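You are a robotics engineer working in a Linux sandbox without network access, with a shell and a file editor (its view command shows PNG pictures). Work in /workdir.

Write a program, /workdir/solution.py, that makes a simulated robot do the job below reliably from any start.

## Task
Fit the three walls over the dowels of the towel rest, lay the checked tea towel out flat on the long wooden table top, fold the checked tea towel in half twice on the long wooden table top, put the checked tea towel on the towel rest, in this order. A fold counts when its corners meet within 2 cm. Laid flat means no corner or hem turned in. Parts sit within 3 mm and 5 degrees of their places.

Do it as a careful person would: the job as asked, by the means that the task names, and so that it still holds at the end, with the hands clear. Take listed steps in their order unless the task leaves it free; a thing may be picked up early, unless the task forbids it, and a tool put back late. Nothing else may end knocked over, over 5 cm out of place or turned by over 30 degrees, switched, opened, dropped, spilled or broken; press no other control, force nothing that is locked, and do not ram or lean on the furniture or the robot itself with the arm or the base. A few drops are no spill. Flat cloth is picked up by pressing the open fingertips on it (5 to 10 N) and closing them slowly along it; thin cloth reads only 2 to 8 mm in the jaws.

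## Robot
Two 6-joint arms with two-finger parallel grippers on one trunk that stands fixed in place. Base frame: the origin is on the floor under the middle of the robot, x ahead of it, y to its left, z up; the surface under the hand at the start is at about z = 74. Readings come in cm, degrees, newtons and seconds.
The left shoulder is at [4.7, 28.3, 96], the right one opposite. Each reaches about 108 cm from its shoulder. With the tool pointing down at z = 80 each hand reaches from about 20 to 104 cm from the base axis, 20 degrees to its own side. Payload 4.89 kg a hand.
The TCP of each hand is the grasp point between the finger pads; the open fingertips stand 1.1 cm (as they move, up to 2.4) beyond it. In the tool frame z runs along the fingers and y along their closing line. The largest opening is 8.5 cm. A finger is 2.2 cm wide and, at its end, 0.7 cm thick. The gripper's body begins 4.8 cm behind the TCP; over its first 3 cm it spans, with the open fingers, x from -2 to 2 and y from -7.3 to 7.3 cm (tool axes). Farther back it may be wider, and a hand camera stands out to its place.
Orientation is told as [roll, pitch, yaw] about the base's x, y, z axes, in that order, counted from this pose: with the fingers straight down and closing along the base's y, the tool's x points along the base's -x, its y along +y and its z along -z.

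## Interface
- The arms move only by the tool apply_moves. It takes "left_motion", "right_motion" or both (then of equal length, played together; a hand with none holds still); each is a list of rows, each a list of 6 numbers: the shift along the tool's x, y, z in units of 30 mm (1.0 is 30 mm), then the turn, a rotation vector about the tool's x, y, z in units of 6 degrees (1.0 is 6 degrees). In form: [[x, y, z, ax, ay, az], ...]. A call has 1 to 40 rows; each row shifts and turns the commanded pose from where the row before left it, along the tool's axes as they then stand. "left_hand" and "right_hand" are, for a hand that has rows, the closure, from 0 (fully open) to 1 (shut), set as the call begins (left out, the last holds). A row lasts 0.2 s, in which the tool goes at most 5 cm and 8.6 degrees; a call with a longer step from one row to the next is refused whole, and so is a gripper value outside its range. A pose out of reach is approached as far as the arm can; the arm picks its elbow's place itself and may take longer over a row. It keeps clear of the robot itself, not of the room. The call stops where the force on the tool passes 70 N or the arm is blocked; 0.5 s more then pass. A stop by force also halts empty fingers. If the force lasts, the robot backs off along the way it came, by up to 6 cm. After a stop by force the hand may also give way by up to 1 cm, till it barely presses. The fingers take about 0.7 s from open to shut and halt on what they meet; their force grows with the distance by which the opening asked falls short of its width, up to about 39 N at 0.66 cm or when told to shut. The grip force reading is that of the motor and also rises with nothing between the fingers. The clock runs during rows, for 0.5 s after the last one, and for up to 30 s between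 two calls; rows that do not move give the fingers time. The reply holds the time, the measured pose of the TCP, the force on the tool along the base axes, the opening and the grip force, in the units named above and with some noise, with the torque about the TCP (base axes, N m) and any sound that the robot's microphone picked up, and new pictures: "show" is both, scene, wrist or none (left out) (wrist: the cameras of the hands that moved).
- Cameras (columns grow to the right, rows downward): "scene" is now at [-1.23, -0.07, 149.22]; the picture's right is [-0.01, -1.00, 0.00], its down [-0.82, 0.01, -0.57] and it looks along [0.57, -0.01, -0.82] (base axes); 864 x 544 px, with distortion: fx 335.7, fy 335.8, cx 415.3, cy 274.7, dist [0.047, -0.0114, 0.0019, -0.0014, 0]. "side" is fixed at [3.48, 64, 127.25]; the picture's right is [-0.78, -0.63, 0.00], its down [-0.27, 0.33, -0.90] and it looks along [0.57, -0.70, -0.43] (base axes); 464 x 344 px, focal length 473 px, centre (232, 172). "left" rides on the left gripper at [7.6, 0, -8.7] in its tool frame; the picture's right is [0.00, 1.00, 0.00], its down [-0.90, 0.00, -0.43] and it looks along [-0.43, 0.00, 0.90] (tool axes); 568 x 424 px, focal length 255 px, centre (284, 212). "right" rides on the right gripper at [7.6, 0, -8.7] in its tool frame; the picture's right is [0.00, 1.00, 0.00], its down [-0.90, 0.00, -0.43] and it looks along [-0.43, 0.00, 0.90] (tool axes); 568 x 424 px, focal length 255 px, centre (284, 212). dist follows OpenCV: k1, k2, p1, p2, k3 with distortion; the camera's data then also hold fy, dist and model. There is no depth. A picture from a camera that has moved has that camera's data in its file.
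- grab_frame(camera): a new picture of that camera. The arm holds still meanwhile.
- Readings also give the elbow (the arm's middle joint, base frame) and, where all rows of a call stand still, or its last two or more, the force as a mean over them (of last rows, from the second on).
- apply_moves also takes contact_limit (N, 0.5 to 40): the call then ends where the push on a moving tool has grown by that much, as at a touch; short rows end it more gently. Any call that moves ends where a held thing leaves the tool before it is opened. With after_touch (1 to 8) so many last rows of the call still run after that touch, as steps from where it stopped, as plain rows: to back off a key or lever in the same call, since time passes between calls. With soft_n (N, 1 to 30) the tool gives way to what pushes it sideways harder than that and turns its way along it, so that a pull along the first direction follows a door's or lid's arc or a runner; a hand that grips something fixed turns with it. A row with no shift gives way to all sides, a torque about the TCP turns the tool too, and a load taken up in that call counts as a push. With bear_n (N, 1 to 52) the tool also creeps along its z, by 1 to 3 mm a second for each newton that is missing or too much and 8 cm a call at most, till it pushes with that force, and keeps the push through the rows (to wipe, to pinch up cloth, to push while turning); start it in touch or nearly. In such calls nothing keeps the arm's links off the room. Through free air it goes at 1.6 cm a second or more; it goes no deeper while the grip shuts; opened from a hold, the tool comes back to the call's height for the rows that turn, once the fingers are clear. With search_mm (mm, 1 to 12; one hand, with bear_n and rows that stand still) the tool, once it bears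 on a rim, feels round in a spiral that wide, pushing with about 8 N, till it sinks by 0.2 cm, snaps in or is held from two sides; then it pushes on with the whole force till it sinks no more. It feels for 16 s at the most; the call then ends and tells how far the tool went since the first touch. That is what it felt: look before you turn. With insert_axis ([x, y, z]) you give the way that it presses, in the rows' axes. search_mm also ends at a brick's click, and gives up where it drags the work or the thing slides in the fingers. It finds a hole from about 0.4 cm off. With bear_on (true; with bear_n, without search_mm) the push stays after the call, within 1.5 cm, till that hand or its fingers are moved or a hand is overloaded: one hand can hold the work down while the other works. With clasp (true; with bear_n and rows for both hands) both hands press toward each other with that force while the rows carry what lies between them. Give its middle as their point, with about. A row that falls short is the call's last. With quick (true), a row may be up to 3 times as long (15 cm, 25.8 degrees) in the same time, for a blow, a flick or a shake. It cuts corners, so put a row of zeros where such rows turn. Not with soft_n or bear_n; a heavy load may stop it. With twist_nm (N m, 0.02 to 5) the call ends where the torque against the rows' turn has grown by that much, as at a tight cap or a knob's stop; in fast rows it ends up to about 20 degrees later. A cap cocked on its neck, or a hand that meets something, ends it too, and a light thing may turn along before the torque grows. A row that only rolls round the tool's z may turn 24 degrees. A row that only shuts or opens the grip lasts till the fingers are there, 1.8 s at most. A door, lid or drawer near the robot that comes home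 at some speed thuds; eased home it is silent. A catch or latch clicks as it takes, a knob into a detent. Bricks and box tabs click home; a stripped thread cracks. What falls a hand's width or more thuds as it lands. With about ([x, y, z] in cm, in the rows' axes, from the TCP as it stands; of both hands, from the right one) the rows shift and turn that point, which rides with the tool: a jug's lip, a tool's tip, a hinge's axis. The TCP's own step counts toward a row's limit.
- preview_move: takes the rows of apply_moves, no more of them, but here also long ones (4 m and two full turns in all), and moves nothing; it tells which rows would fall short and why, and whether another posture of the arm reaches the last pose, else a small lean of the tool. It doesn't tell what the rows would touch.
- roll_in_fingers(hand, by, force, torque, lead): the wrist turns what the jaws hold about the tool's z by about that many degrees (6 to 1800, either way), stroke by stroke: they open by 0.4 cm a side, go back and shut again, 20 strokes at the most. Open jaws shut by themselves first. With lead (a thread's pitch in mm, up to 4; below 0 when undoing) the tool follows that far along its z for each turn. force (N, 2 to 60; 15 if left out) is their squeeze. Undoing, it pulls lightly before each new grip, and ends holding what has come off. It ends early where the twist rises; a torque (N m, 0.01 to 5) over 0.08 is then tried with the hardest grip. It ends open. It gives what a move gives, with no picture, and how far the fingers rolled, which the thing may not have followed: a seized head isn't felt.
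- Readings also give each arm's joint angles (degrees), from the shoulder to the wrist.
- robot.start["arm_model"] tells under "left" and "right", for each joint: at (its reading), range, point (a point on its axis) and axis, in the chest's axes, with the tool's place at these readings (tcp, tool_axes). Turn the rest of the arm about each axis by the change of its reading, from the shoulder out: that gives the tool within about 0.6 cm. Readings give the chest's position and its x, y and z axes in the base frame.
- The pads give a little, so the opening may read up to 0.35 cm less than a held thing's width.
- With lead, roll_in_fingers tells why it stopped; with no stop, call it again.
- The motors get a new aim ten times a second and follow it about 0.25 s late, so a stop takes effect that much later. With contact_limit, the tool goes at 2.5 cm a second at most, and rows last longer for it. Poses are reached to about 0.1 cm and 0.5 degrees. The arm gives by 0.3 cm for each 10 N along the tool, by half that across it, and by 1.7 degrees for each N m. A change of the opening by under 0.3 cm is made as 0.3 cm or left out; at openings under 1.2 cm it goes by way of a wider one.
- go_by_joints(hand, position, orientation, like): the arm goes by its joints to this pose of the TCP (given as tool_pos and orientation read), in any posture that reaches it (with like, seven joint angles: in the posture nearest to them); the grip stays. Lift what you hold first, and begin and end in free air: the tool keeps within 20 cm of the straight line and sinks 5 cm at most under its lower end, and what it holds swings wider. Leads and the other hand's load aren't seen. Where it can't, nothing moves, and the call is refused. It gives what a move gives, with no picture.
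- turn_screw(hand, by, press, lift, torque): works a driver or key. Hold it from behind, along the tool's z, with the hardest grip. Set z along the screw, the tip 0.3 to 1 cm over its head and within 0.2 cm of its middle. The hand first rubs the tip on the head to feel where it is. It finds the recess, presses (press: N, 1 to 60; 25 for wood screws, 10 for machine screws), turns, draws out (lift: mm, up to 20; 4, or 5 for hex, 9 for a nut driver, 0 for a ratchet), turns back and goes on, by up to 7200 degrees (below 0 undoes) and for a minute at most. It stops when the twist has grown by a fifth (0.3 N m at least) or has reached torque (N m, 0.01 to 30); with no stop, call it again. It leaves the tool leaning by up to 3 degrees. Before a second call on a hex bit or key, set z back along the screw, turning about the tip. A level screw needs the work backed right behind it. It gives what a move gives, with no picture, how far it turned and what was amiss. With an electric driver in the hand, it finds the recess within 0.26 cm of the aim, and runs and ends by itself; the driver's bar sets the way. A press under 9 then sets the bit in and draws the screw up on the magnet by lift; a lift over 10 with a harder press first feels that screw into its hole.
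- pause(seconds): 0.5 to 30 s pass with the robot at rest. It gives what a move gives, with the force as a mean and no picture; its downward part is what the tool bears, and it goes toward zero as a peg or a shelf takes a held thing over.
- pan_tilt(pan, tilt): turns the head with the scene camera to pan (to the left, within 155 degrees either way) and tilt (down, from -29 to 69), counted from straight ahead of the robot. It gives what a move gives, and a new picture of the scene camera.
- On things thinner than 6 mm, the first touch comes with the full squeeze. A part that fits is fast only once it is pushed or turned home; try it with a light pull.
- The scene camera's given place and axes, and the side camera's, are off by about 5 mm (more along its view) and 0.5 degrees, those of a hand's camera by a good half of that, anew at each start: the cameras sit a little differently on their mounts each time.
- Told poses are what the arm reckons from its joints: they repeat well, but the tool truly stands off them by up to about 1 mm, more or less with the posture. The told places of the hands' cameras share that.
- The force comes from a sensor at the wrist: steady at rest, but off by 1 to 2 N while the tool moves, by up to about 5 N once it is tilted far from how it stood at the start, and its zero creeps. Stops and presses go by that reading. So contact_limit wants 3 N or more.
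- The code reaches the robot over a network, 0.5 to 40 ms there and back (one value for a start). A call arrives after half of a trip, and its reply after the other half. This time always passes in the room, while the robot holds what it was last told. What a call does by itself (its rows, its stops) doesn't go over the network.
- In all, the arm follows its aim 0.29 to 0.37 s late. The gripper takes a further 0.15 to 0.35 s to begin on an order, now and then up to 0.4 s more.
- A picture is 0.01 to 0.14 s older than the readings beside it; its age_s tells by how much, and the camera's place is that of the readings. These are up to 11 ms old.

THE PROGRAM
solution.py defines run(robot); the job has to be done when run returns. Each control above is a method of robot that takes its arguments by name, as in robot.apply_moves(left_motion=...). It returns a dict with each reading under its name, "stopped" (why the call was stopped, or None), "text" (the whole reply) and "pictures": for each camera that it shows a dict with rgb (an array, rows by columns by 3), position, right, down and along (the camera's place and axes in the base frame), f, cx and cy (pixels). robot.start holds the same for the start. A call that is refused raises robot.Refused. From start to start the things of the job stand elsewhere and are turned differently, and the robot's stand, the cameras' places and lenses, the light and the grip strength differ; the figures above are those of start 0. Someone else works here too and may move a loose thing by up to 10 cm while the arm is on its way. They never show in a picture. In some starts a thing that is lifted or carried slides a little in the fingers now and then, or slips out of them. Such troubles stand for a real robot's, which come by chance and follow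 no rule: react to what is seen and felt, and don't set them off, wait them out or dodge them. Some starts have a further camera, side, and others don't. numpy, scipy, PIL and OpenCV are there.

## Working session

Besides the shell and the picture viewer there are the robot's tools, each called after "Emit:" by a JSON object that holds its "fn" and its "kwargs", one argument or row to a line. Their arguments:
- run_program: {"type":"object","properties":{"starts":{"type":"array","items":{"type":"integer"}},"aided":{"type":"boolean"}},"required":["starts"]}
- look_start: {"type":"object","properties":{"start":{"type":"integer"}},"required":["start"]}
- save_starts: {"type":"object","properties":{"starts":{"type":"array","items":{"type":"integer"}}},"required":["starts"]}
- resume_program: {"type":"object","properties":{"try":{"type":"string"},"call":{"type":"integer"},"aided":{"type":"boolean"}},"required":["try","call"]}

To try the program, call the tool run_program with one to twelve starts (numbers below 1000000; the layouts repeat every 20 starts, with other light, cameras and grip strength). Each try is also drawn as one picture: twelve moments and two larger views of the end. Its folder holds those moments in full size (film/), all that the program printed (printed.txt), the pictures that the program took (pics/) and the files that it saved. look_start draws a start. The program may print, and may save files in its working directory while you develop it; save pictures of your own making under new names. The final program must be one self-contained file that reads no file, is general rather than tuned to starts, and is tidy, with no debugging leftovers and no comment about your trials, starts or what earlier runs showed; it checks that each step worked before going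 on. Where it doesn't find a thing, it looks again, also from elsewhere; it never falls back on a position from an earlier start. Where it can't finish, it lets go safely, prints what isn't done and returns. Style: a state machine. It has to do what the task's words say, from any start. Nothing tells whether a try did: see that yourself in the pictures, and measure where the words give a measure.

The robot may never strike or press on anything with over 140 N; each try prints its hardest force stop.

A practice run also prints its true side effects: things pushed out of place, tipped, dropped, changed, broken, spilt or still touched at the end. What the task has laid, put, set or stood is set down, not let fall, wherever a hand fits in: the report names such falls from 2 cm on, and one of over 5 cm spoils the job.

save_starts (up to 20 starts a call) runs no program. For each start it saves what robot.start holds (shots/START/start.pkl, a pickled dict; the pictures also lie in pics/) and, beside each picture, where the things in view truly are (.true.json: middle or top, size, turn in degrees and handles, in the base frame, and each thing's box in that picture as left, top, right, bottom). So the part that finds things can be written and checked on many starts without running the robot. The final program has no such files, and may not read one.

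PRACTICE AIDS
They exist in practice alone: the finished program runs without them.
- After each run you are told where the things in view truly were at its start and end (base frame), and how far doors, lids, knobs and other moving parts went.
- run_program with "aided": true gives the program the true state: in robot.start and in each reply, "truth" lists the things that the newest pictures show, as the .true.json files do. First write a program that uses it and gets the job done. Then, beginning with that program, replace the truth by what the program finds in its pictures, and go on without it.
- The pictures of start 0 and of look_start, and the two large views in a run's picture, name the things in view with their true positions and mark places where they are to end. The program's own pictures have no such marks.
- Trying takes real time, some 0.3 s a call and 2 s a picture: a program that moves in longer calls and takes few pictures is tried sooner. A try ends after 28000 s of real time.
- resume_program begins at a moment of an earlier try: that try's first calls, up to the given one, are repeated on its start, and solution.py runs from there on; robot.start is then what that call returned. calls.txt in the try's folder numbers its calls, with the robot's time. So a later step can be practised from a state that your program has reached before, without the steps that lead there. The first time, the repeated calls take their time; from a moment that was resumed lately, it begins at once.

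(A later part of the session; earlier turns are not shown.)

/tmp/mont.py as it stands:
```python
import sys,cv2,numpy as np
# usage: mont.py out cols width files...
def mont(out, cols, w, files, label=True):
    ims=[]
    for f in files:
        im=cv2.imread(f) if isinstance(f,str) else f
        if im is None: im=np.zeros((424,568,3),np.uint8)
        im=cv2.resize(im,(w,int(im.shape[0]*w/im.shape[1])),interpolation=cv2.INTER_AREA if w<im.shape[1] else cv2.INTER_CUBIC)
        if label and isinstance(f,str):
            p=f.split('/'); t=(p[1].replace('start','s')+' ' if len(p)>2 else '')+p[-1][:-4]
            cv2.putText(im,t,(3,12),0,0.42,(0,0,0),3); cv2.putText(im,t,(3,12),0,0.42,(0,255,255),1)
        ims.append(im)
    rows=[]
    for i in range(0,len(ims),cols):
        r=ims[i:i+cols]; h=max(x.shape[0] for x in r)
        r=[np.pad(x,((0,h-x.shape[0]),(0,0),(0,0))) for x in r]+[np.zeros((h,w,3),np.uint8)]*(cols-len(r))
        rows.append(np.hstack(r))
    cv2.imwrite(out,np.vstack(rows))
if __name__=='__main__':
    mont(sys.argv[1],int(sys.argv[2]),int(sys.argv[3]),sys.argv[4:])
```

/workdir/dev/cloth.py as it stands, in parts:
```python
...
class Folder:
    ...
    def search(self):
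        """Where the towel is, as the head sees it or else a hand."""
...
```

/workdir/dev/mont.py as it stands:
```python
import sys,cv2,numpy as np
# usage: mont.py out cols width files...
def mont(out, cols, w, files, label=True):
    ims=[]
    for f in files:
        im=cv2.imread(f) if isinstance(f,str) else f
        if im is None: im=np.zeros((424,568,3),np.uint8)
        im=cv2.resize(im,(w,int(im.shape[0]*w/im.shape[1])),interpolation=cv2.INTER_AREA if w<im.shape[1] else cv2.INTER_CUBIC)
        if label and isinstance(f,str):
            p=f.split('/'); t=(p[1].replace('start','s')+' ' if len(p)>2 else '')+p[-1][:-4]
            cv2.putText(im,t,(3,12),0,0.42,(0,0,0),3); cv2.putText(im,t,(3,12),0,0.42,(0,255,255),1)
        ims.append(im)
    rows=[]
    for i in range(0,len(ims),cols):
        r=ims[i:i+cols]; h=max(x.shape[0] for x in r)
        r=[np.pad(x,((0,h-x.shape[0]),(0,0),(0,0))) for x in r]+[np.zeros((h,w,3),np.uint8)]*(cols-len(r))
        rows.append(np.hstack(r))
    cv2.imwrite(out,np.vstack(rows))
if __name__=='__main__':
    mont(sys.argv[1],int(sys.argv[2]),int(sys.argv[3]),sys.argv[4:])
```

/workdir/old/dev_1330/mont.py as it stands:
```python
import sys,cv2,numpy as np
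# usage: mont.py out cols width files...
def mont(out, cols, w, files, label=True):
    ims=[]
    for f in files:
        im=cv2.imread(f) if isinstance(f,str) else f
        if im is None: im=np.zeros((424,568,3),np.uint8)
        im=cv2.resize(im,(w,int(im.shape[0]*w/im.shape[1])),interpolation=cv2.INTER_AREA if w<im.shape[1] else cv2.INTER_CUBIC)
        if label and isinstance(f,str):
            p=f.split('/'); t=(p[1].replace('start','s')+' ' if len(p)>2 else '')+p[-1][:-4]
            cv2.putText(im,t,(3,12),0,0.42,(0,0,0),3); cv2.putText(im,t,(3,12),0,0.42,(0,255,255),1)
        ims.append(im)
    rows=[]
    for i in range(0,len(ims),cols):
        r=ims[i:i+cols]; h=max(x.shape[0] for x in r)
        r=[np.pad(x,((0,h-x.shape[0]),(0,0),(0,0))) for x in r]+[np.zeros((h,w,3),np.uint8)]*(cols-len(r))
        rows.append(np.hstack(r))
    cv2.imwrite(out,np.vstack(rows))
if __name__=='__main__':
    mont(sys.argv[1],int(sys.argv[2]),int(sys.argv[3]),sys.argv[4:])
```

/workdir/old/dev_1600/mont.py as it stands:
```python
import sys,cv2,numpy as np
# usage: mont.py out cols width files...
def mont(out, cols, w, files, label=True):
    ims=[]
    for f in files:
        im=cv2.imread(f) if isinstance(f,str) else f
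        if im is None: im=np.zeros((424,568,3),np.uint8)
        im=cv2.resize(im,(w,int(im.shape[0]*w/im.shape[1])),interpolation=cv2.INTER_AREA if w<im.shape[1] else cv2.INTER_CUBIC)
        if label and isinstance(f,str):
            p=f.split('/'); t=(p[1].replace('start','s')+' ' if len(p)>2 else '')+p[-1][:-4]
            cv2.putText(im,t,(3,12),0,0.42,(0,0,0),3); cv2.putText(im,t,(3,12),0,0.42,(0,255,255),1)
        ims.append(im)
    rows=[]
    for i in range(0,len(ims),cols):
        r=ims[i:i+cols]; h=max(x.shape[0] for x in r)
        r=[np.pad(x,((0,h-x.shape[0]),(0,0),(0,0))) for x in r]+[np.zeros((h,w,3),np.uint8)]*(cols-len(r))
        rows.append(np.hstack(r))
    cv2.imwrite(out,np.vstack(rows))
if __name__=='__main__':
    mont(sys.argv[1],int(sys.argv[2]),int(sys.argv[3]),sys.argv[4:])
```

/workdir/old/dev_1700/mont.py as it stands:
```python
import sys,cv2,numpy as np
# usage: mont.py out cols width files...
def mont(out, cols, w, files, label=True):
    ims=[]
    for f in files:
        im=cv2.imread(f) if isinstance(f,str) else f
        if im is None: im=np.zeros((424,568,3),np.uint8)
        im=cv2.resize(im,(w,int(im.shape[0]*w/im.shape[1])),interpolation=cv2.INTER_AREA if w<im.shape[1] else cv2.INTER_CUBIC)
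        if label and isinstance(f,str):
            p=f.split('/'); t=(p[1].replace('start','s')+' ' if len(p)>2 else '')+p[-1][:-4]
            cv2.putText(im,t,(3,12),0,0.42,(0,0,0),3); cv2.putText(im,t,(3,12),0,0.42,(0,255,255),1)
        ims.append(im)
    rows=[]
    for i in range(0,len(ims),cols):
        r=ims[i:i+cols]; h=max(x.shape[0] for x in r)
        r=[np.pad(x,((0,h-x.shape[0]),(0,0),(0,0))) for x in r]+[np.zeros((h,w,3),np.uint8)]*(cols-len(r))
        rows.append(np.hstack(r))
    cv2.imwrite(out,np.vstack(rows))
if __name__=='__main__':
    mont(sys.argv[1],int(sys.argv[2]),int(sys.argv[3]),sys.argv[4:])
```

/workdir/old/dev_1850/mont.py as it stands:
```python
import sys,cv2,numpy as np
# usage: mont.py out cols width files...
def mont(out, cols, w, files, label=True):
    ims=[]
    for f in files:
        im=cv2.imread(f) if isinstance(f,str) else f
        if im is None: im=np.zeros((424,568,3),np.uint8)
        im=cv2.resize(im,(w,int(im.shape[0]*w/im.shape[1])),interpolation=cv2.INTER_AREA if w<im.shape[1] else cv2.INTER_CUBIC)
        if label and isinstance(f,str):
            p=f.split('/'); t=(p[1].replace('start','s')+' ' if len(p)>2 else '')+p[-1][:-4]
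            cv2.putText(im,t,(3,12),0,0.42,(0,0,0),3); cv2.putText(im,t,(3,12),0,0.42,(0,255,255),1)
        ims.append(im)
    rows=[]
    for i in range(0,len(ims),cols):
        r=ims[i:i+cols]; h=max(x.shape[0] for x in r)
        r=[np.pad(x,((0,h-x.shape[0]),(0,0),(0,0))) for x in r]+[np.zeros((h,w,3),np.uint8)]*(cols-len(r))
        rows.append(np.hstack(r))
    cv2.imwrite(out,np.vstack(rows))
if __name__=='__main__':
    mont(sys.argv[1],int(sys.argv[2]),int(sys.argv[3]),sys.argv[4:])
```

View /workdir/v/a.png

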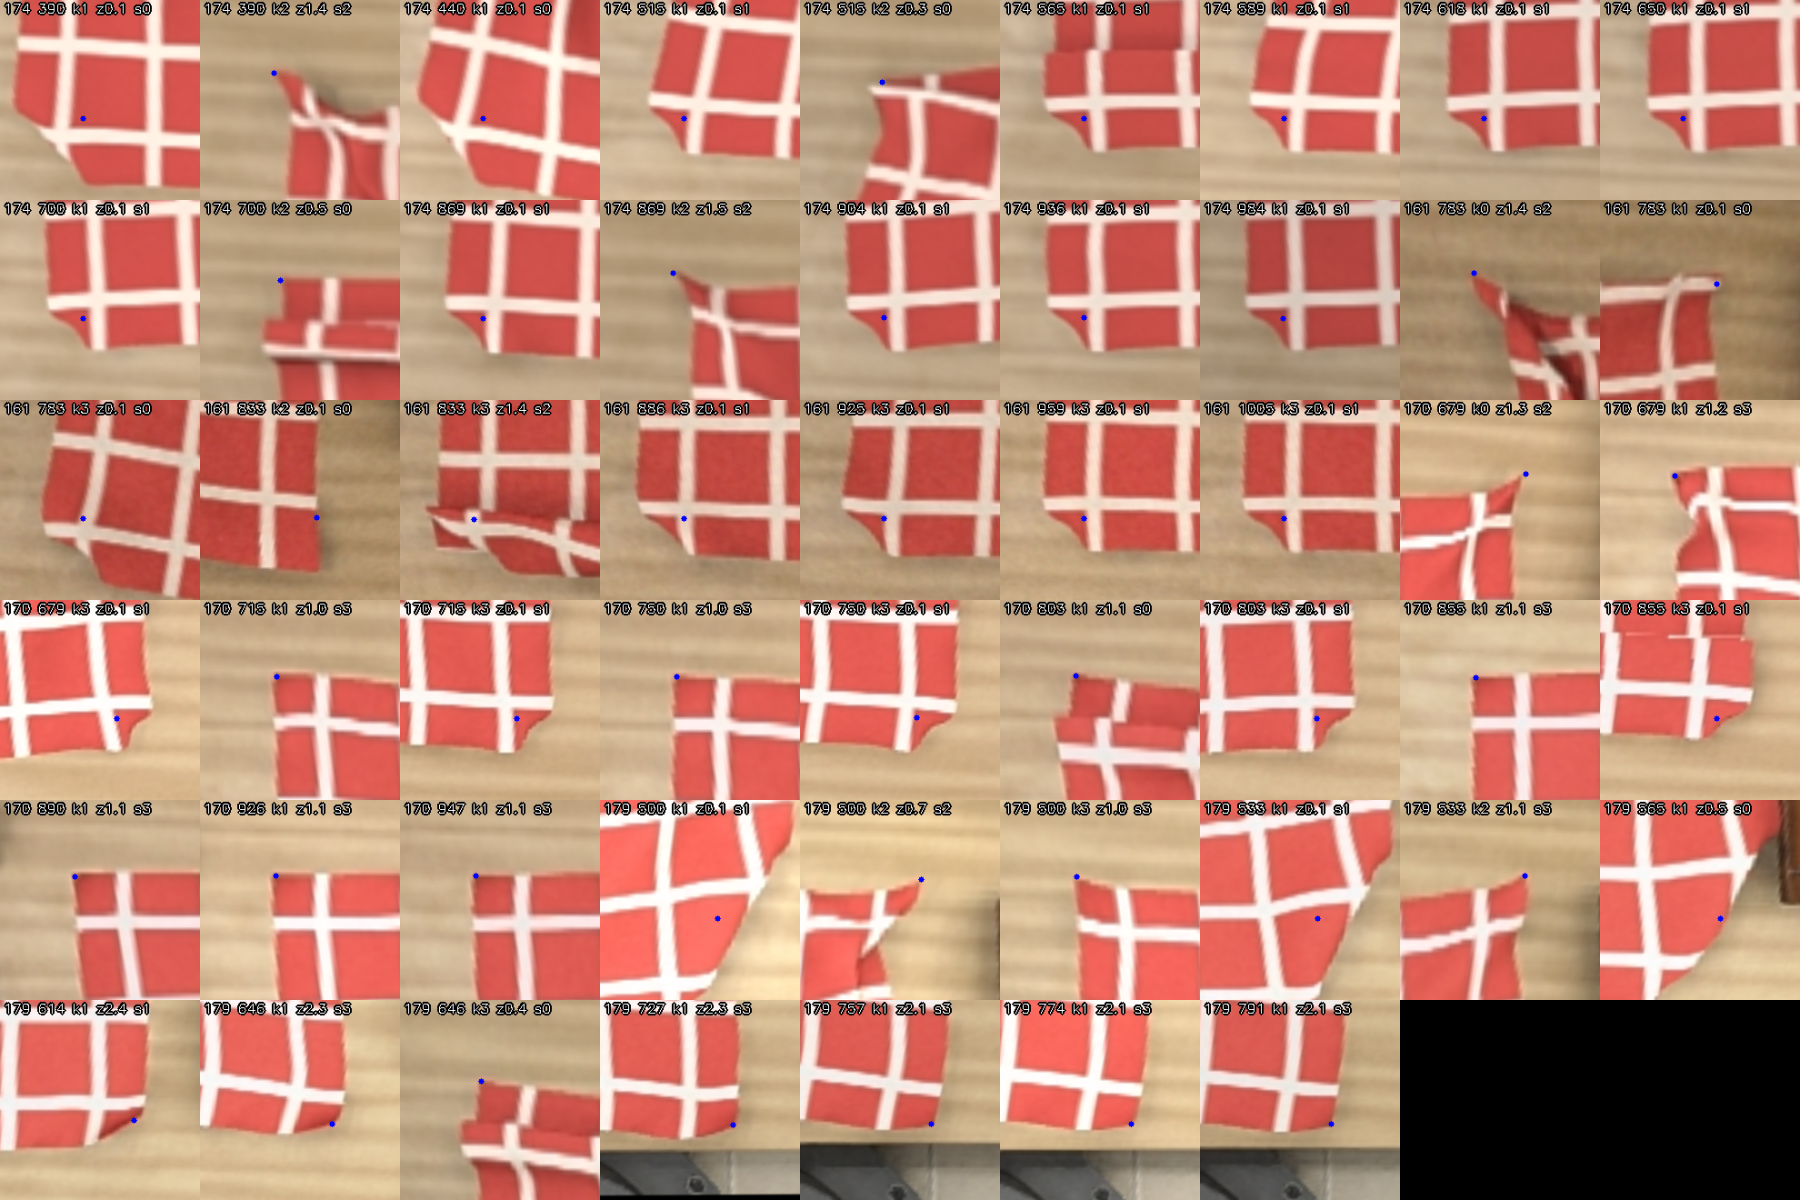

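```bash
cd /workdir && ls runs/053_start179/sk_* | tail -48 | xargs -n1 basename | tr '\n' ' '; grep -E "side|smoothed|STATE (lay|pull|squ|open)" runs/053_start174/log.txt runs/053_start170/log.txt | cut -c6-120 | sed 's/log.txt//' | head -70; python3 dev/ears.py 053 | cut -c1-220
```

```text
sk_024_survey.png sk_025_close.png sk_026_close.png sk_027_close.png sk_028_close.png sk_029_survey.png sk_030_close.png sk_031_close.png sk_032_close.png sk_033_close.png sk_034_snap2.png sk_035_survey.png sk_036_close.png sk_037_close.png sk_038_close.png sk_039_close.png sk_040_survey.png sk_041_close.png sk_042_close.png sk_043_close.png sk_044_close.png sk_045_snap2.png sk_046_survey.png sk_047_close.png sk_048_close.png sk_049_close.png sk_050_close.png sk_051_survey.png sk_052_close.png sk_053_close.png sk_054_close.png sk_055_close.png sk_056_survey.png sk_057_close.png sk_058_close.png sk_059_survey.png sk_060_close.png sk_061_close.png sk_062_survey.png sk_063_unmoved.png sk_064_unmoved.png sk_065_survey.png sk_066_unmoved.png sk_067_survey.png sk_068_unmoved.png sk_069_survey.png sk_070_unmoved.png sk_071_survey.png 053_start174/:[ 775|324.2] STATE open_out
053_start174/:[ 994|390.8] STATE lay_again
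053_start174/:[ 994|390.8]    side 1 trailing -1
053_start174/:[1141|440.9] STATE lay_again
053_start174/:[1141|440.9]    side 1 trailing -1
053_start174/:[1318|490.1] STATE pull_diagonals
053_start174/:[1352|501.8]    smoothed 8.80 [ 1.1 -2.3  4.6] [-4.9  6.3  5.9]
053_start174/:[1379|515.8] STATE lay_again
053_start174/:[1379|515.8]    side -1 trailing -1
053_start174/:[1563|565.0] STATE pull_diagonals
053_start174/:[1583|575.3]    smoothed 3.66 [ 1.7 -3.3  3.4] [-3.5  1.6  5.9]
053_start174/:[1604|589.0] STATE pull_diagonals
053_start174/:[1624|598.3]    smoothed 1.82 [ 2.1 -4.   5.8] [-2.2  3.6  5.7]
053_start174/:[1646|610.3]    smoothed 5.40 [-1.3 -2.4  5. ] [0.4 0.8 5.6]
053_start174/:[1656|618.6] STATE pull_diagonals
053_start174/:[1676|629.3]    smoothed 3.52 [ 1.7 -3.2  4.1] [-2.3  2.9  4.3]
053_start174/:[1705|642.8]    smoothed 4.95 [-1.5 -2.7  5. ] [1.1 1.4 4.2]
053_start174/:[1714|650.7] STATE lay_again
053_start174/:[1714|650.7]    side 1 trailing 1
053_start174/:[2227|817.3] STATE open_out
053_start174/:[2360|869.3] STATE pull_diagonals
053_start174/:[2393|882.1]    smoothed 3.73 [ 2.5 -3.1  4. ] [-2.5  2.7  5. ]
053_start174/:[2423|896.7]    smoothed 4.77 [-1.7 -2.2  4.6] [-0.3  1.9  5.7]
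053_start174/:[2435|904.8] STATE pull_hems
053_start174/:[2467|915.7]    smoothed 0.64 [-1.7 -3.8  5.6] [-2.1  2.6  5.1]
053_start174/:[2503|928.5]    smoothed 2.14 [ 1.8 -5.8  4.9] [0.3 3.9 6. ]
053_start174/:[2516|936.2] STATE lay_again
053_start174/:[2516|936.2]    side 1 trailing -1
053_start174/:[2656|984.6] STATE pull_diagonals
053_start174/:[2700|1000.5]    smoothed 5.62 [ 1.3 -1.9  3.8] [-4.5  5.5  5.3]
053_start170/:[1701|629.2] STATE open_out
053_start170/:[1836|679.1] STATE pull_diagonals
053_start170/:[1868|693.1]    smoothed 2.92 [ 1.8 -2.3  5.1] [-1.2  2.6  5.2]
053_start170/:[1898|707.1]    smoothed 5.38 [-1.7 -2.6  3.6] [1.2 2.9 5.6]
053_start170/:[1914|715.9] STATE pull_hems
053_start170/:[1939|728.3]    smoothed 2.02 [-1.9 -4.1  5. ] [-1.2  3.4  3.8]
053_start170/:[1977|742.0]    smoothed 1.94 [ 1.9 -4.2  5.3] [1.4 4.2 5.1]
053_start170/:[1992|750.6] STATE lay_again
053_start170/:[1992|750.6]    side 1 trailing -1
053_start170/:[2148|803.5] STATE lay_again
053_start170/:[2148|803.5]    side -1 trailing -1
053_start170/:[2310|855.3] STATE pull_diagonals
053_start170/:[2337|868.4]    smoothed 4.75 [ 0.2 -1.8  2. ] [-1.8  2.2  4.5]
053_start170/:[2369|881.9]    smoothed 9.84 [-1.3 -2.6  4. ] [0.9 2.8 4. ]
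053_start170/:[2382|890.7] STATE pull_hems
053_start170/:[2410|903.6]    smoothed 1.29 [ 1.7 -4.   4.9] [1.6 4.3 6. ]
053_start170/:[2436|917.4]    smoothed 1.68 [-1.5 -3.9  4.7] [-1.3  4.2  5.9]
053_start170/:[2453|926.5] STATE square_up
053_start170/:[2486|938.0]    smoothed -51.40 [ 1.3 -1.4  3.5] [-1.4  1.6  4.7]
053_161 span 52 held R0 L2 free k1(out 22 z0.3) k3(out 22 z0.1) flap +31 -> k0:0.2 k1:0.1 k3:0.1 k2:0.8 open 0.97  [3, 3, 3, 3] => fold_across
053_161 span 52 held R2 L0 free k1(out 22 z0.1) k3(out 18 z0.1) flap +38 -> k2:0.4 k3:0.1 k1:0.1 k0:1.4 open 0.86  [3, 0, 0, 2] L L L
053_167 span 41 held R3 L2 free k0(out -22 z0.9) k1(out -25 z0.1) NOT DIAGONAL
053_170 span 39 held R1 L0 free k2(out -2 z1.2) k3(out -10 z0.1) NOT DIAGONAL
053_170 span 51 held R3 L1 free k0(out 23 z0.1) k2(out 19 z0.6) flap +33 -> k3:0.1 k2:0.1 k0:1.3 k1:1.2 open 0.93  [1, 3, 2, 3] L L => fold_across
053_172 span 43 held R0 L1 free k2(out -5 z2.2) k3(out 4 z0.1) NOT DIAGONAL
053_172 span 45 held R2 L0 free k1(out 8 z0.3) k3(out 21 z0.1) flap -28 -> k1:0.2 k0:0.1 k2:1.4 k3:0.1 open 0.92  [3, 3, 2, 3] => fold_across
053_174 span 52 held R0 L2 free k1(out 24 z0.1) k3(out 24 z0.1) flap +33 -> k0:0.1 k1:0.1 k3:0.1 k2:1.4 open 0.93  [3, 0, 3, 2] L L L L => draw_out
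053_174 span 52 held R0 L2 free k1(out 20 z1.9) k3(out 23 z0.1) flap +31 -> k0:0.1 k1:0.1 k3:0.1 k2:1.5 open 0.96  [3, 1, 3, 2] L
053_179 span 53 held R2 L0 free k1(out 19 z0.1) k3(out 23 z1.8) flap -32 -> k1:0.1 k0:0.1 k2:0.7 k3:1.0 open 0.93  [1, 3, 2, 3] L L => fold_across
```

```bash
cd /workdir && for s in 174 170 161 179; do echo == $s; grep -E "snap settled" runs/053_start$s/log.txt | python3 -c "
import sys,re,ast,numpy as np
for l in sys.stdin:
    K=np.array(ast.literal_eval(l[l.index('[['):]))
    print(l[6:12],K.tolist(),[round(float(np.linalg.norm(K[i]-K[j])),1) for i,j in((0,1),(3,2),(0,3),(1,2))])
"; done; python3 dev/mont.py v/a.png 3 600 runs/053_start174/sk_0{12,18,24,34,55,66,82}_snap2.png runs/053_start170/sk_*snap2.png
```

```text
== 174
306.4] [[0.1, -25.9, 1.1], [0.3, 10.8, -22.9], [-0.1, 26.3, 1.7], [0.6, -9.9, -23.3]] [43.9, 44.0, 29.2, 29.1]
371.9] [[0.7, -21.2, -25.6], [2.5, 20.9, -24.1], [1.9, 20.8, 0.8], [1.6, -20.6, 1.2]] [42.2, 41.4, 26.8, 24.9]
419.5] [[0.8, -21.6, -22.3], [4.7, 21.4, -19.3], [3.2, 22.1, -1.5], [0.3, -21.5, -3.7]] [43.3, 43.8, 18.6, 17.9]
469.1] [[1.7, -21.8, -18.7], [2.1, 21.7, -16.0], [2.0, 22.2, 1.9], [0.6, -21.1, -3.8]] [43.6, 43.7, 15.0, 17.9]
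544.4] [[-0.3, -22.4, -3.5], [-0.2, 21.0, -3.0], [0.4, 22.0, -22.0], [-0.3, -22.7, -22.4]] [43.4, 44.7, 18.9, 19.0]
679.4] [[1.1, -22.6, -22.2], [1.9, 20.6, -21.4], [2.1, 22.3, -3.0], [0.2, -22.2, -3.7]] [43.2, 44.5, 18.5, 18.5]
800.2] [[-0.0, -26.2, -0.2], [1.4, 11.1, -19.9], [-0.0, 26.3, 1.1], [-1.1, -11.4, -22.1]] [42.2, 44.3, 26.5, 26.0]
850.5] [[-1.3, -22.1, -25.9], [-0.8, 20.5, -24.1], [1.2, 21.3, 1.2], [1.8, -21.9, 0.3]] [42.6, 43.2, 26.4, 25.4]
963.5] [[0.1, -22.5, -22.3], [1.8, 20.6, -21.2], [1.3, 22.5, -3.2], [-0.3, -22.0, -3.7]] [43.1, 44.5, 18.6, 18.1]
== 170
384.3] [[-0.3, -17.7, -13.0], [-1.0, 21.0, -3.3], [0.2, 21.2, -0.8], [-0.4, -19.0, -9.8]] [39.9, 41.2, 3.5, 2.8]
492.7] [[-0.3, 17.9, -16.8], [-1.6, -18.4, -11.9], [2.1, -20.6, -7.8], [0.4, 18.1, -1.5]] [36.7, 39.2, 15.3, 5.9]
611.5] [[0.7, -10.9, -22.9], [1.4, 25.4, -0.2], [2.7, 13.0, -19.3], [-0.2, -26.3, 0.6]] [42.8, 44.1, 28.1, 22.8]
660.2] [[1.3, -21.1, 1.3], [-0.7, 19.2, 1.6], [0.3, 21.4, -24.5], [-0.9, -20.1, -25.0]] [40.4, 41.5, 26.4, 26.2]
782.0] [[0.8, -22.1, -3.4], [1.9, 22.0, -3.1], [-0.5, 22.2, -22.2], [0.9, -20.9, -21.6]] [44.1, 43.1, 18.2, 19.3]
833.6] [[1.2, -22.0, -22.2], [0.3, 22.0, -22.1], [-1.3, 22.4, -3.4], [0.2, -21.0, -3.0]] [44.0, 43.4, 19.3, 18.8]
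== 161
316.3] [[-0.1, -26.4, 1.6], [-0.3, 10.8, -21.8], [0.1, 26.8, -0.5], [0.3, -12.0, -21.0]] [43.9, 43.9, 26.8, 26.6]
377.8] [[1.0, -21.8, -26.0], [-3.2, 21.8, -23.7], [1.6, 21.1, 0.7], [1.4, -21.1, 2.1]] [43.9, 42.2, 28.1, 24.9]
705.3] [[-0.0, 25.5, 1.5], [-0.4, -10.1, -23.8], [-0.0, -26.7, 1.1], [0.6, 10.8, -20.0]] [43.7, 43.0, 26.1, 29.9]
764.6] [[1.9, 21.1, 1.4], [0.4, -20.0, 0.7], [1.5, -20.1, -26.6], [-0.7, 23.5, -21.6]] [41.1, 43.9, 23.3, 27.3]
812.2] [[-1.6, 21.9, -24.0], [-1.5, -22.6, -22.3], [-0.9, -21.9, -3.6], [0.1, 20.4, 0.9]] [44.5, 42.6, 25.0, 18.7]
865.6] [[0.2, 22.6, -3.5], [0.0, -22.1, -3.8], [-0.7, -22.4, -22.4], [1.6, 20.3, -20.1]] [44.7, 42.8, 16.8, 18.6]
984.8] [[0.5, 22.3, -3.6], [0.4, -22.3, -3.7], [0.5, -22.5, -22.5], [0.9, 20.4, -20.7]] [44.6, 42.9, 17.2, 18.8]
== 179
326.8] [[-1.5, -19.1, -12.1], [1.7, 22.5, -2.9], [0.3, 21.7, -1.1], [-1.0, -17.1, -1.8]] [42.7, 38.8, 10.5, 2.4]
435.6] [[0.0, 26.5, 1.2], [-1.7, -8.9, -19.3], [0.0, -26.7, 0.9], [3.1, 11.4, -19.6]] [40.9, 43.4, 25.9, 27.0]
480.8] [[-2.6, 20.2, -25.8], [-0.9, -22.0, -21.3], [1.9, -21.4, 0.9], [1.3, 20.6, 1.1]] [42.5, 42.0, 27.2, 22.4]
593.2] [[0.9, 21.4, -22.4], [-1.6, -21.9, -20.8], [0.7, -23.0, -3.8], [0.8, 21.2, -3.6]] [43.4, 44.2, 18.8, 17.2]
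674.8] [[-0.7, 22.3, -3.5], [-2.7, -21.3, -2.4], [0.2, -22.2, -22.6], [0.0, 22.3, -22.3]] [43.7, 44.5, 18.8, 20.4]
```

View /workdir/v/a.png

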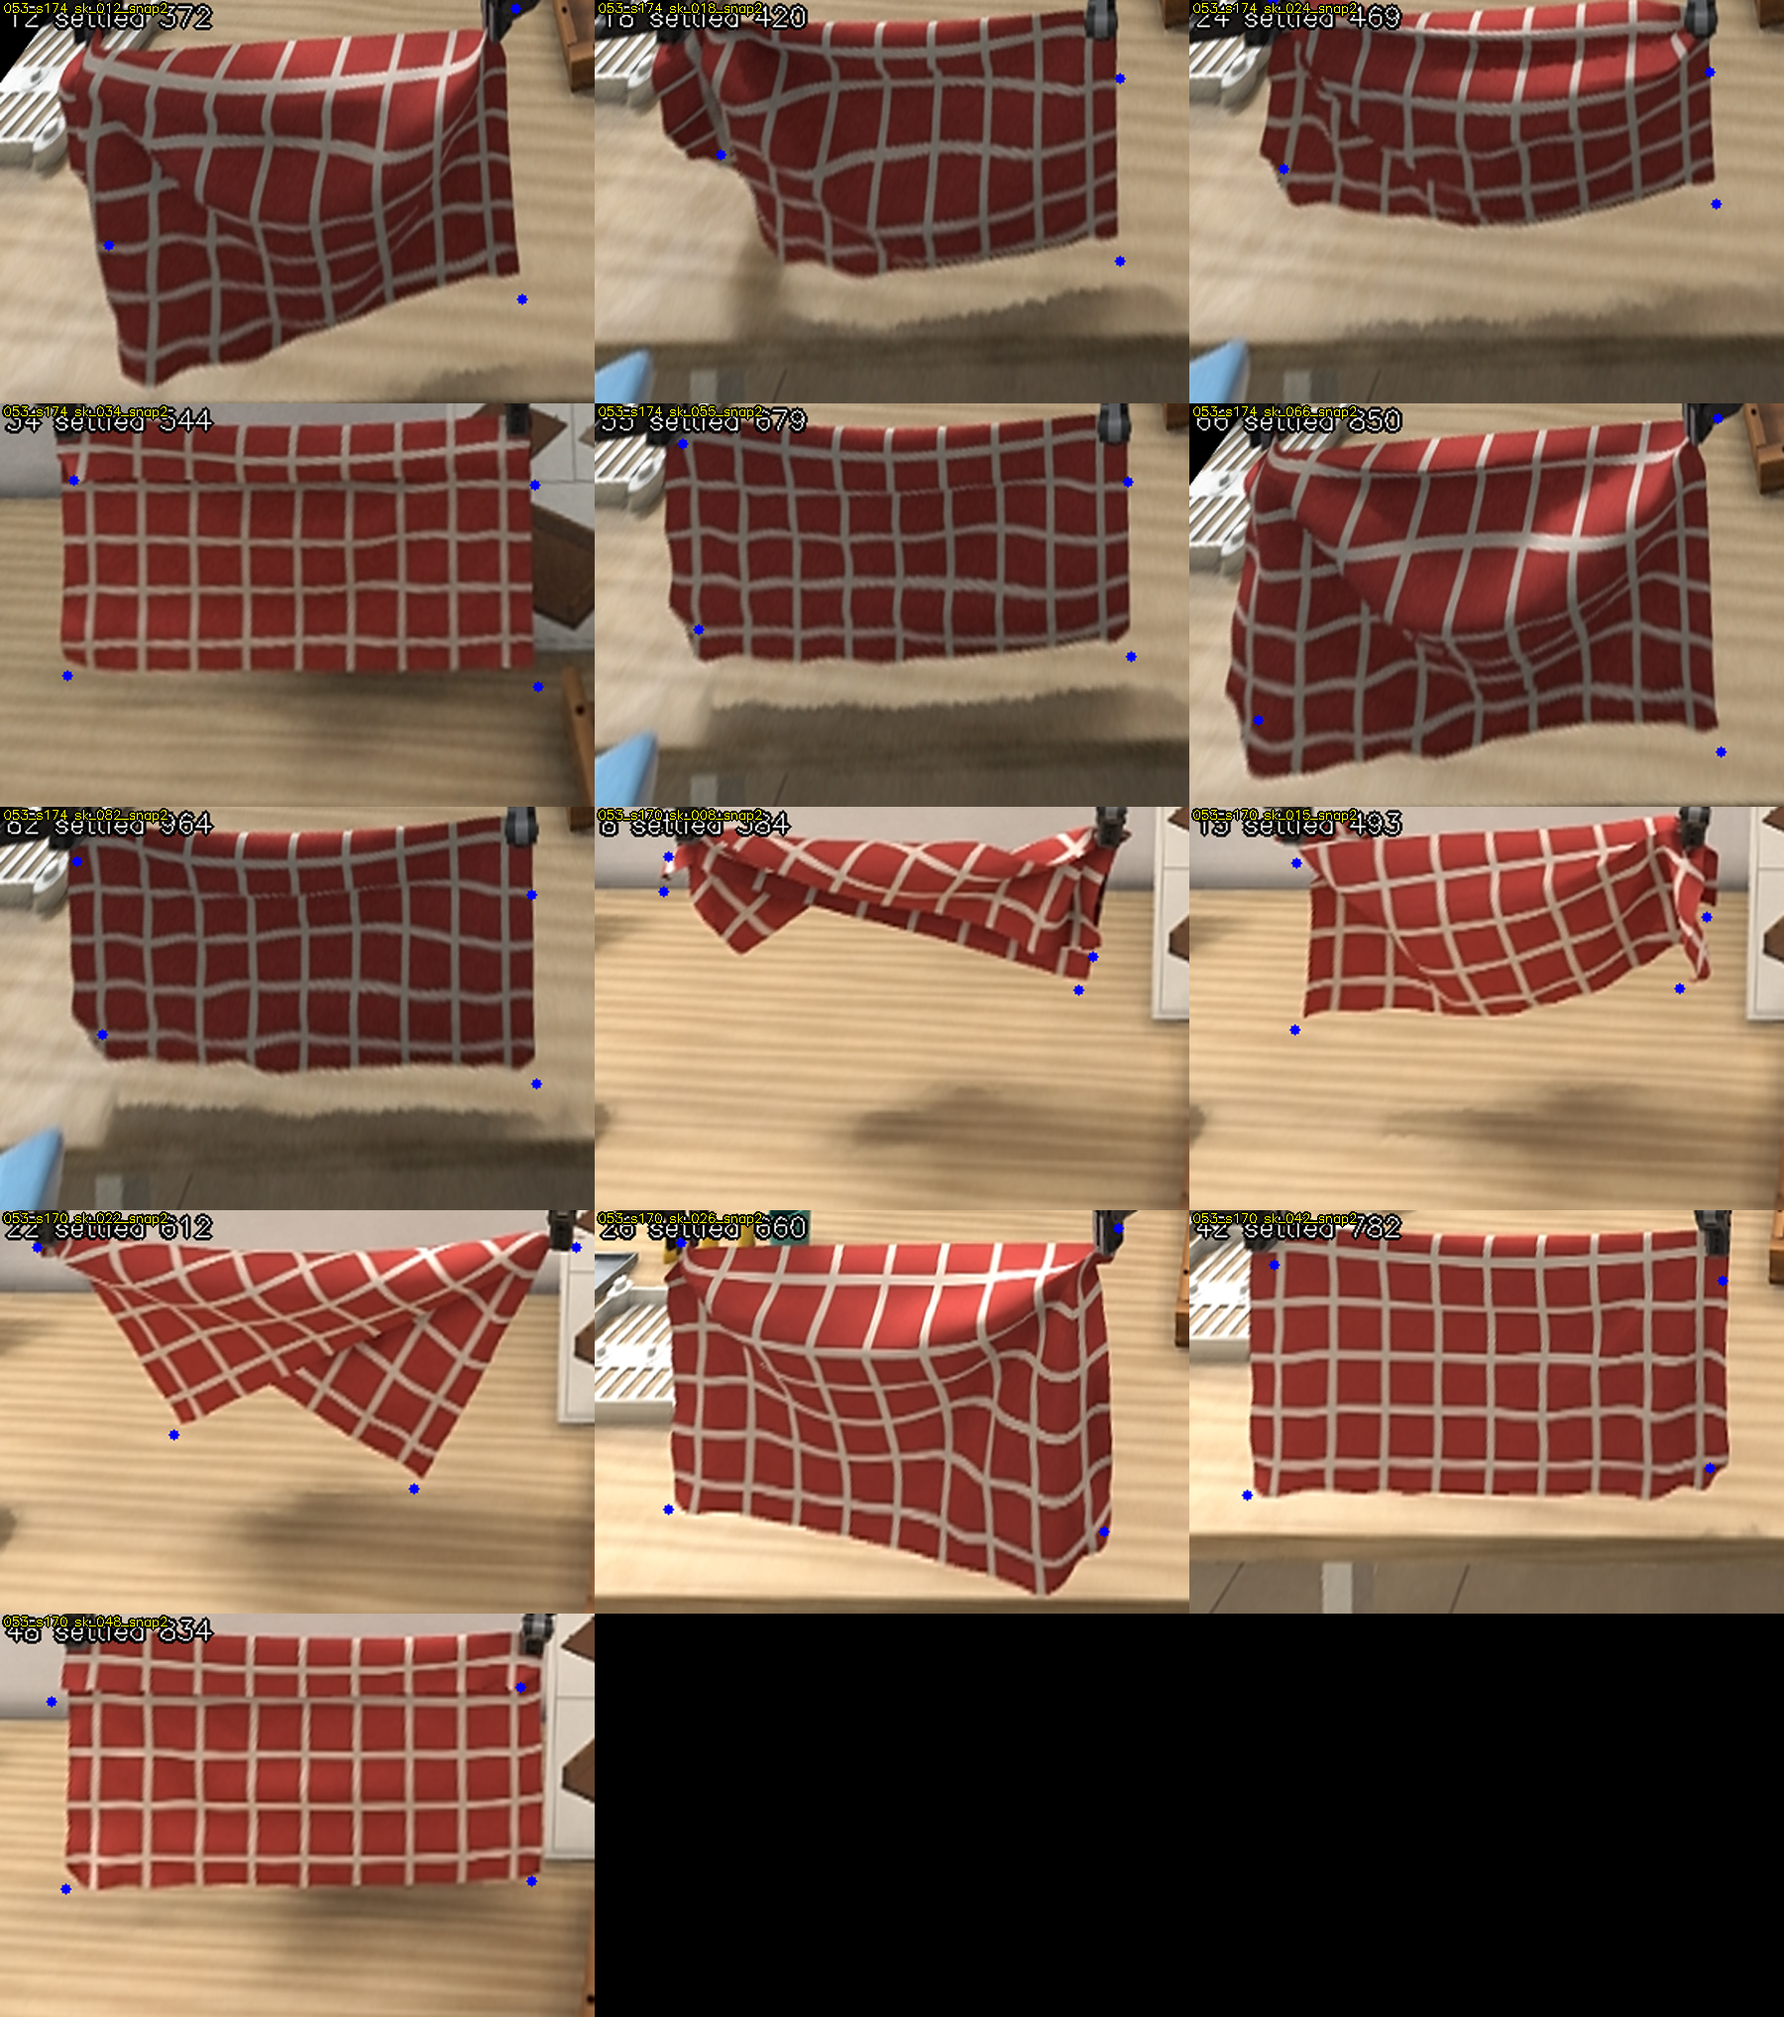

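```bash
cd /workdir && cat > dev/cz2.py <<'EOF'
import sys,re,glob,numpy as np,ast
for d in sorted(sum([glob.glob(f'/workdir/runs/{r}_*') for r in sys.argv[1].split(',')],[])):
    rows=[]; last=''
    for l in open(d+'/log.txt'):
        if 'STATE' in l and 'survey' not in l and 'check' not in l: last=l.split('STATE')[1].strip()
        m=re.search(r'seen (\[\[.*\]\]) ([\d.]+) ([\d.]+)',l)
        if m and float(m.group(2))>0.55:
            K=np.array(ast.literal_eval(m.group(1)))
            tag={'pull_diagonals':'D','pull_hems':'H','lay_again':'L','open_out':'O','square_up':'S','double_over':'X'}.get(last,'p')
            rows.append('%s[%s]'%(tag,' '.join('%.1f'%(z-74) for z in K[:,2])))
    print(d.split('/')[-1],' '.join(rows))
EOF
python3 dev/cz2.py 047,053; python3 dev/mont.py v/a.png 6 300 runs/053_start179/sk_0{47,48,49,50,52,53,54,55,57,58,60,61}_close.png
```

```text
047_start140 X[0.2 0.1 2.1 0.1] O[0.1 0.1 1.7 0.2] D[0.1 0.1 0.4 0.3] H[0.1 0.1 0.4 0.2] H[0.1 0.1 0.4 0.2] X[1.5 0.8 0.1 0.7] O[0.1 0.1 0.1 0.1] L[0.1 1.2 0.4 0.1] D[0.1 1.2 0.4 0.1]
047_start142 X[0.1 0.1 0.1 0.1] O[0.6 1.8 0.1 0.1] L[0.1 1.4 0.1 0.1] L[0.7 1.6 0.1 0.1] X[0.1 2.1 1.2 0.1]
047_start146 X[1.4 0.4 1.1 0.1] O[0.1 0.1 1.9 0.1] L[0.1 0.1 0.9 0.1] D[0.1 0.1 0.1 0.1] L[0.1 0.1 1.3 0.1] D[0.1 0.1 1.1 0.1] H[0.1 0.1 0.8 0.1] H[0.1 0.1 0.8 0.1] O[1.4 1.4 0.2 0.5] L[1.0 1.4 0.1 0.1] L[1.2 1.4 0.1 0.2]
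047_start150 X[1.0 1.6 0.6 0.2] p[0.6 1.6 1.9 0.2] X[1.2 0.1 0.3 0.1] O[2.0 0.1 0.3 0.2] D[0.5 0.1 0.3 0.1] H[0.7 0.1 0.2 0.1] H[0.7 0.1 0.2 0.1] H[0.7 0.1 0.2 0.1] L[0.6 0.1 0.1 0.2] p[0.7 0.1 0.4 0.1] H[0.4 0.1 0.3 0.1] H[0.4 0.1 0.2 0.1] H[0.5 0.1 0.2 0.1] L[0.7 0.1 0.4 0.1] L[0.6 0.1 0.1 0.1] L[0.5 0.1 0.2 0.1]
047_start153 X[0.1 1.4 0.5 0.1] O[0.1 1.3 0.3 0.6] L[0.1 1.3 0.1 2.1] D[0.1 1.1 0.1 2.6] L[0.1 1.1 0.1 2.6] L[0.1 1.1 0.2 1.7] O[1.0 1.7 0.8 2.1] L[0.1 1.4 0.8 1.7] L[0.1 1.4 0.7 1.6]
047_start156 X[0.1 0.4 2.2 0.1] O[0.1 0.1 1.2 0.2] p[0.1 0.1 0.7 0.1] D[0.1 0.1 0.2 0.2] H[0.1 0.1 0.2 0.1] H[0.1 0.1 0.1 0.1] L[0.1 0.1 0.1 0.1] L[0.1 0.1 0.1 0.1] D[0.1 0.1 0.1 0.3] H[0.1 0.1 0.1 0.1]
053_start161 X[1.3 0.3 0.5 0.1] O[0.2 0.1 0.8 0.1] D[0.3 0.1 0.6 0.1] H[0.5 0.1 0.5 0.1] S[0.7 0.1 0.6 0.1] S[0.6 0.1 0.6 0.1] X[0.1 0.1 0.6 0.1] O[1.4 0.1 0.4 0.1] L[0.1 0.1 0.1 1.4] L[0.1 0.1 0.1 0.1] D[0.1 0.2 0.1 0.1] H[0.1 0.1 0.1 0.1] L[0.1 0.1 0.2 0.1]
053_start167 X[0.9 0.1 0.1 0.1] D[0.1 0.1 0.2 0.1] H[0.1 0.1 0.1 0.1] S[0.1 0.1 0.4 0.1]
053_start170 X[0.1 1.5 0.6 0.1] O[1.3 1.2 0.1 0.1] D[0.6 1.0 0.1 0.1] H[0.6 1.0 0.1 0.1] L[0.5 1.1 0.1 0.1] L[0.5 1.1 0.1 0.1] D[0.9 1.1 0.1 0.1] H[0.6 1.1 0.1 0.1] S[0.5 1.1 0.1 0.1]
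053_start172 X[3.4 0.3 0.6 0.1] O[0.1 0.2 1.4 0.1] D[0.1 0.1 0.5 0.1] H[0.1 0.2 0.5 0.1] S[0.1 0.2 0.6 0.1]
053_start174 X[0.4 0.1 1.0 0.1] O[0.1 0.1 1.4 0.1] L[0.1 0.1 0.3 0.1] L[0.1 0.1 0.8 0.1] p[0.1 0.1 0.3 0.1] L[0.1 0.1 0.3 0.1] p[0.1 0.1 0.3 0.1] D[0.1 0.1 0.5 0.1] D[0.1 0.1 0.5 0.1] L[0.1 0.1 0.5 0.1] X[0.3 1.9 1.0 0.1] O[0.1 0.1 1.5 0.1] D[0.1 0.1 0.7 0.1] H[0.1 0.1 0.5 0.1] L[0.1 0.1 0.1 0.1]
053_start179 X[0.8 0.1 1.2 1.8] O[0.1 0.1 0.7 1.0] D[0.1 0.1 1.1 0.8] H[0.1 0.5 0.3 0.8] L[0.1 2.4 0.4 0.7] D[0.1 2.3 0.4 0.4] L[0.1 0.8 0.5 0.7] D[0.1 2.3 0.6 0.6] H[0.1 2.1 0.5 0.7] S[0.1 2.1 0.5 0.7] S[0.1 2.1 0.5 0.7]
```

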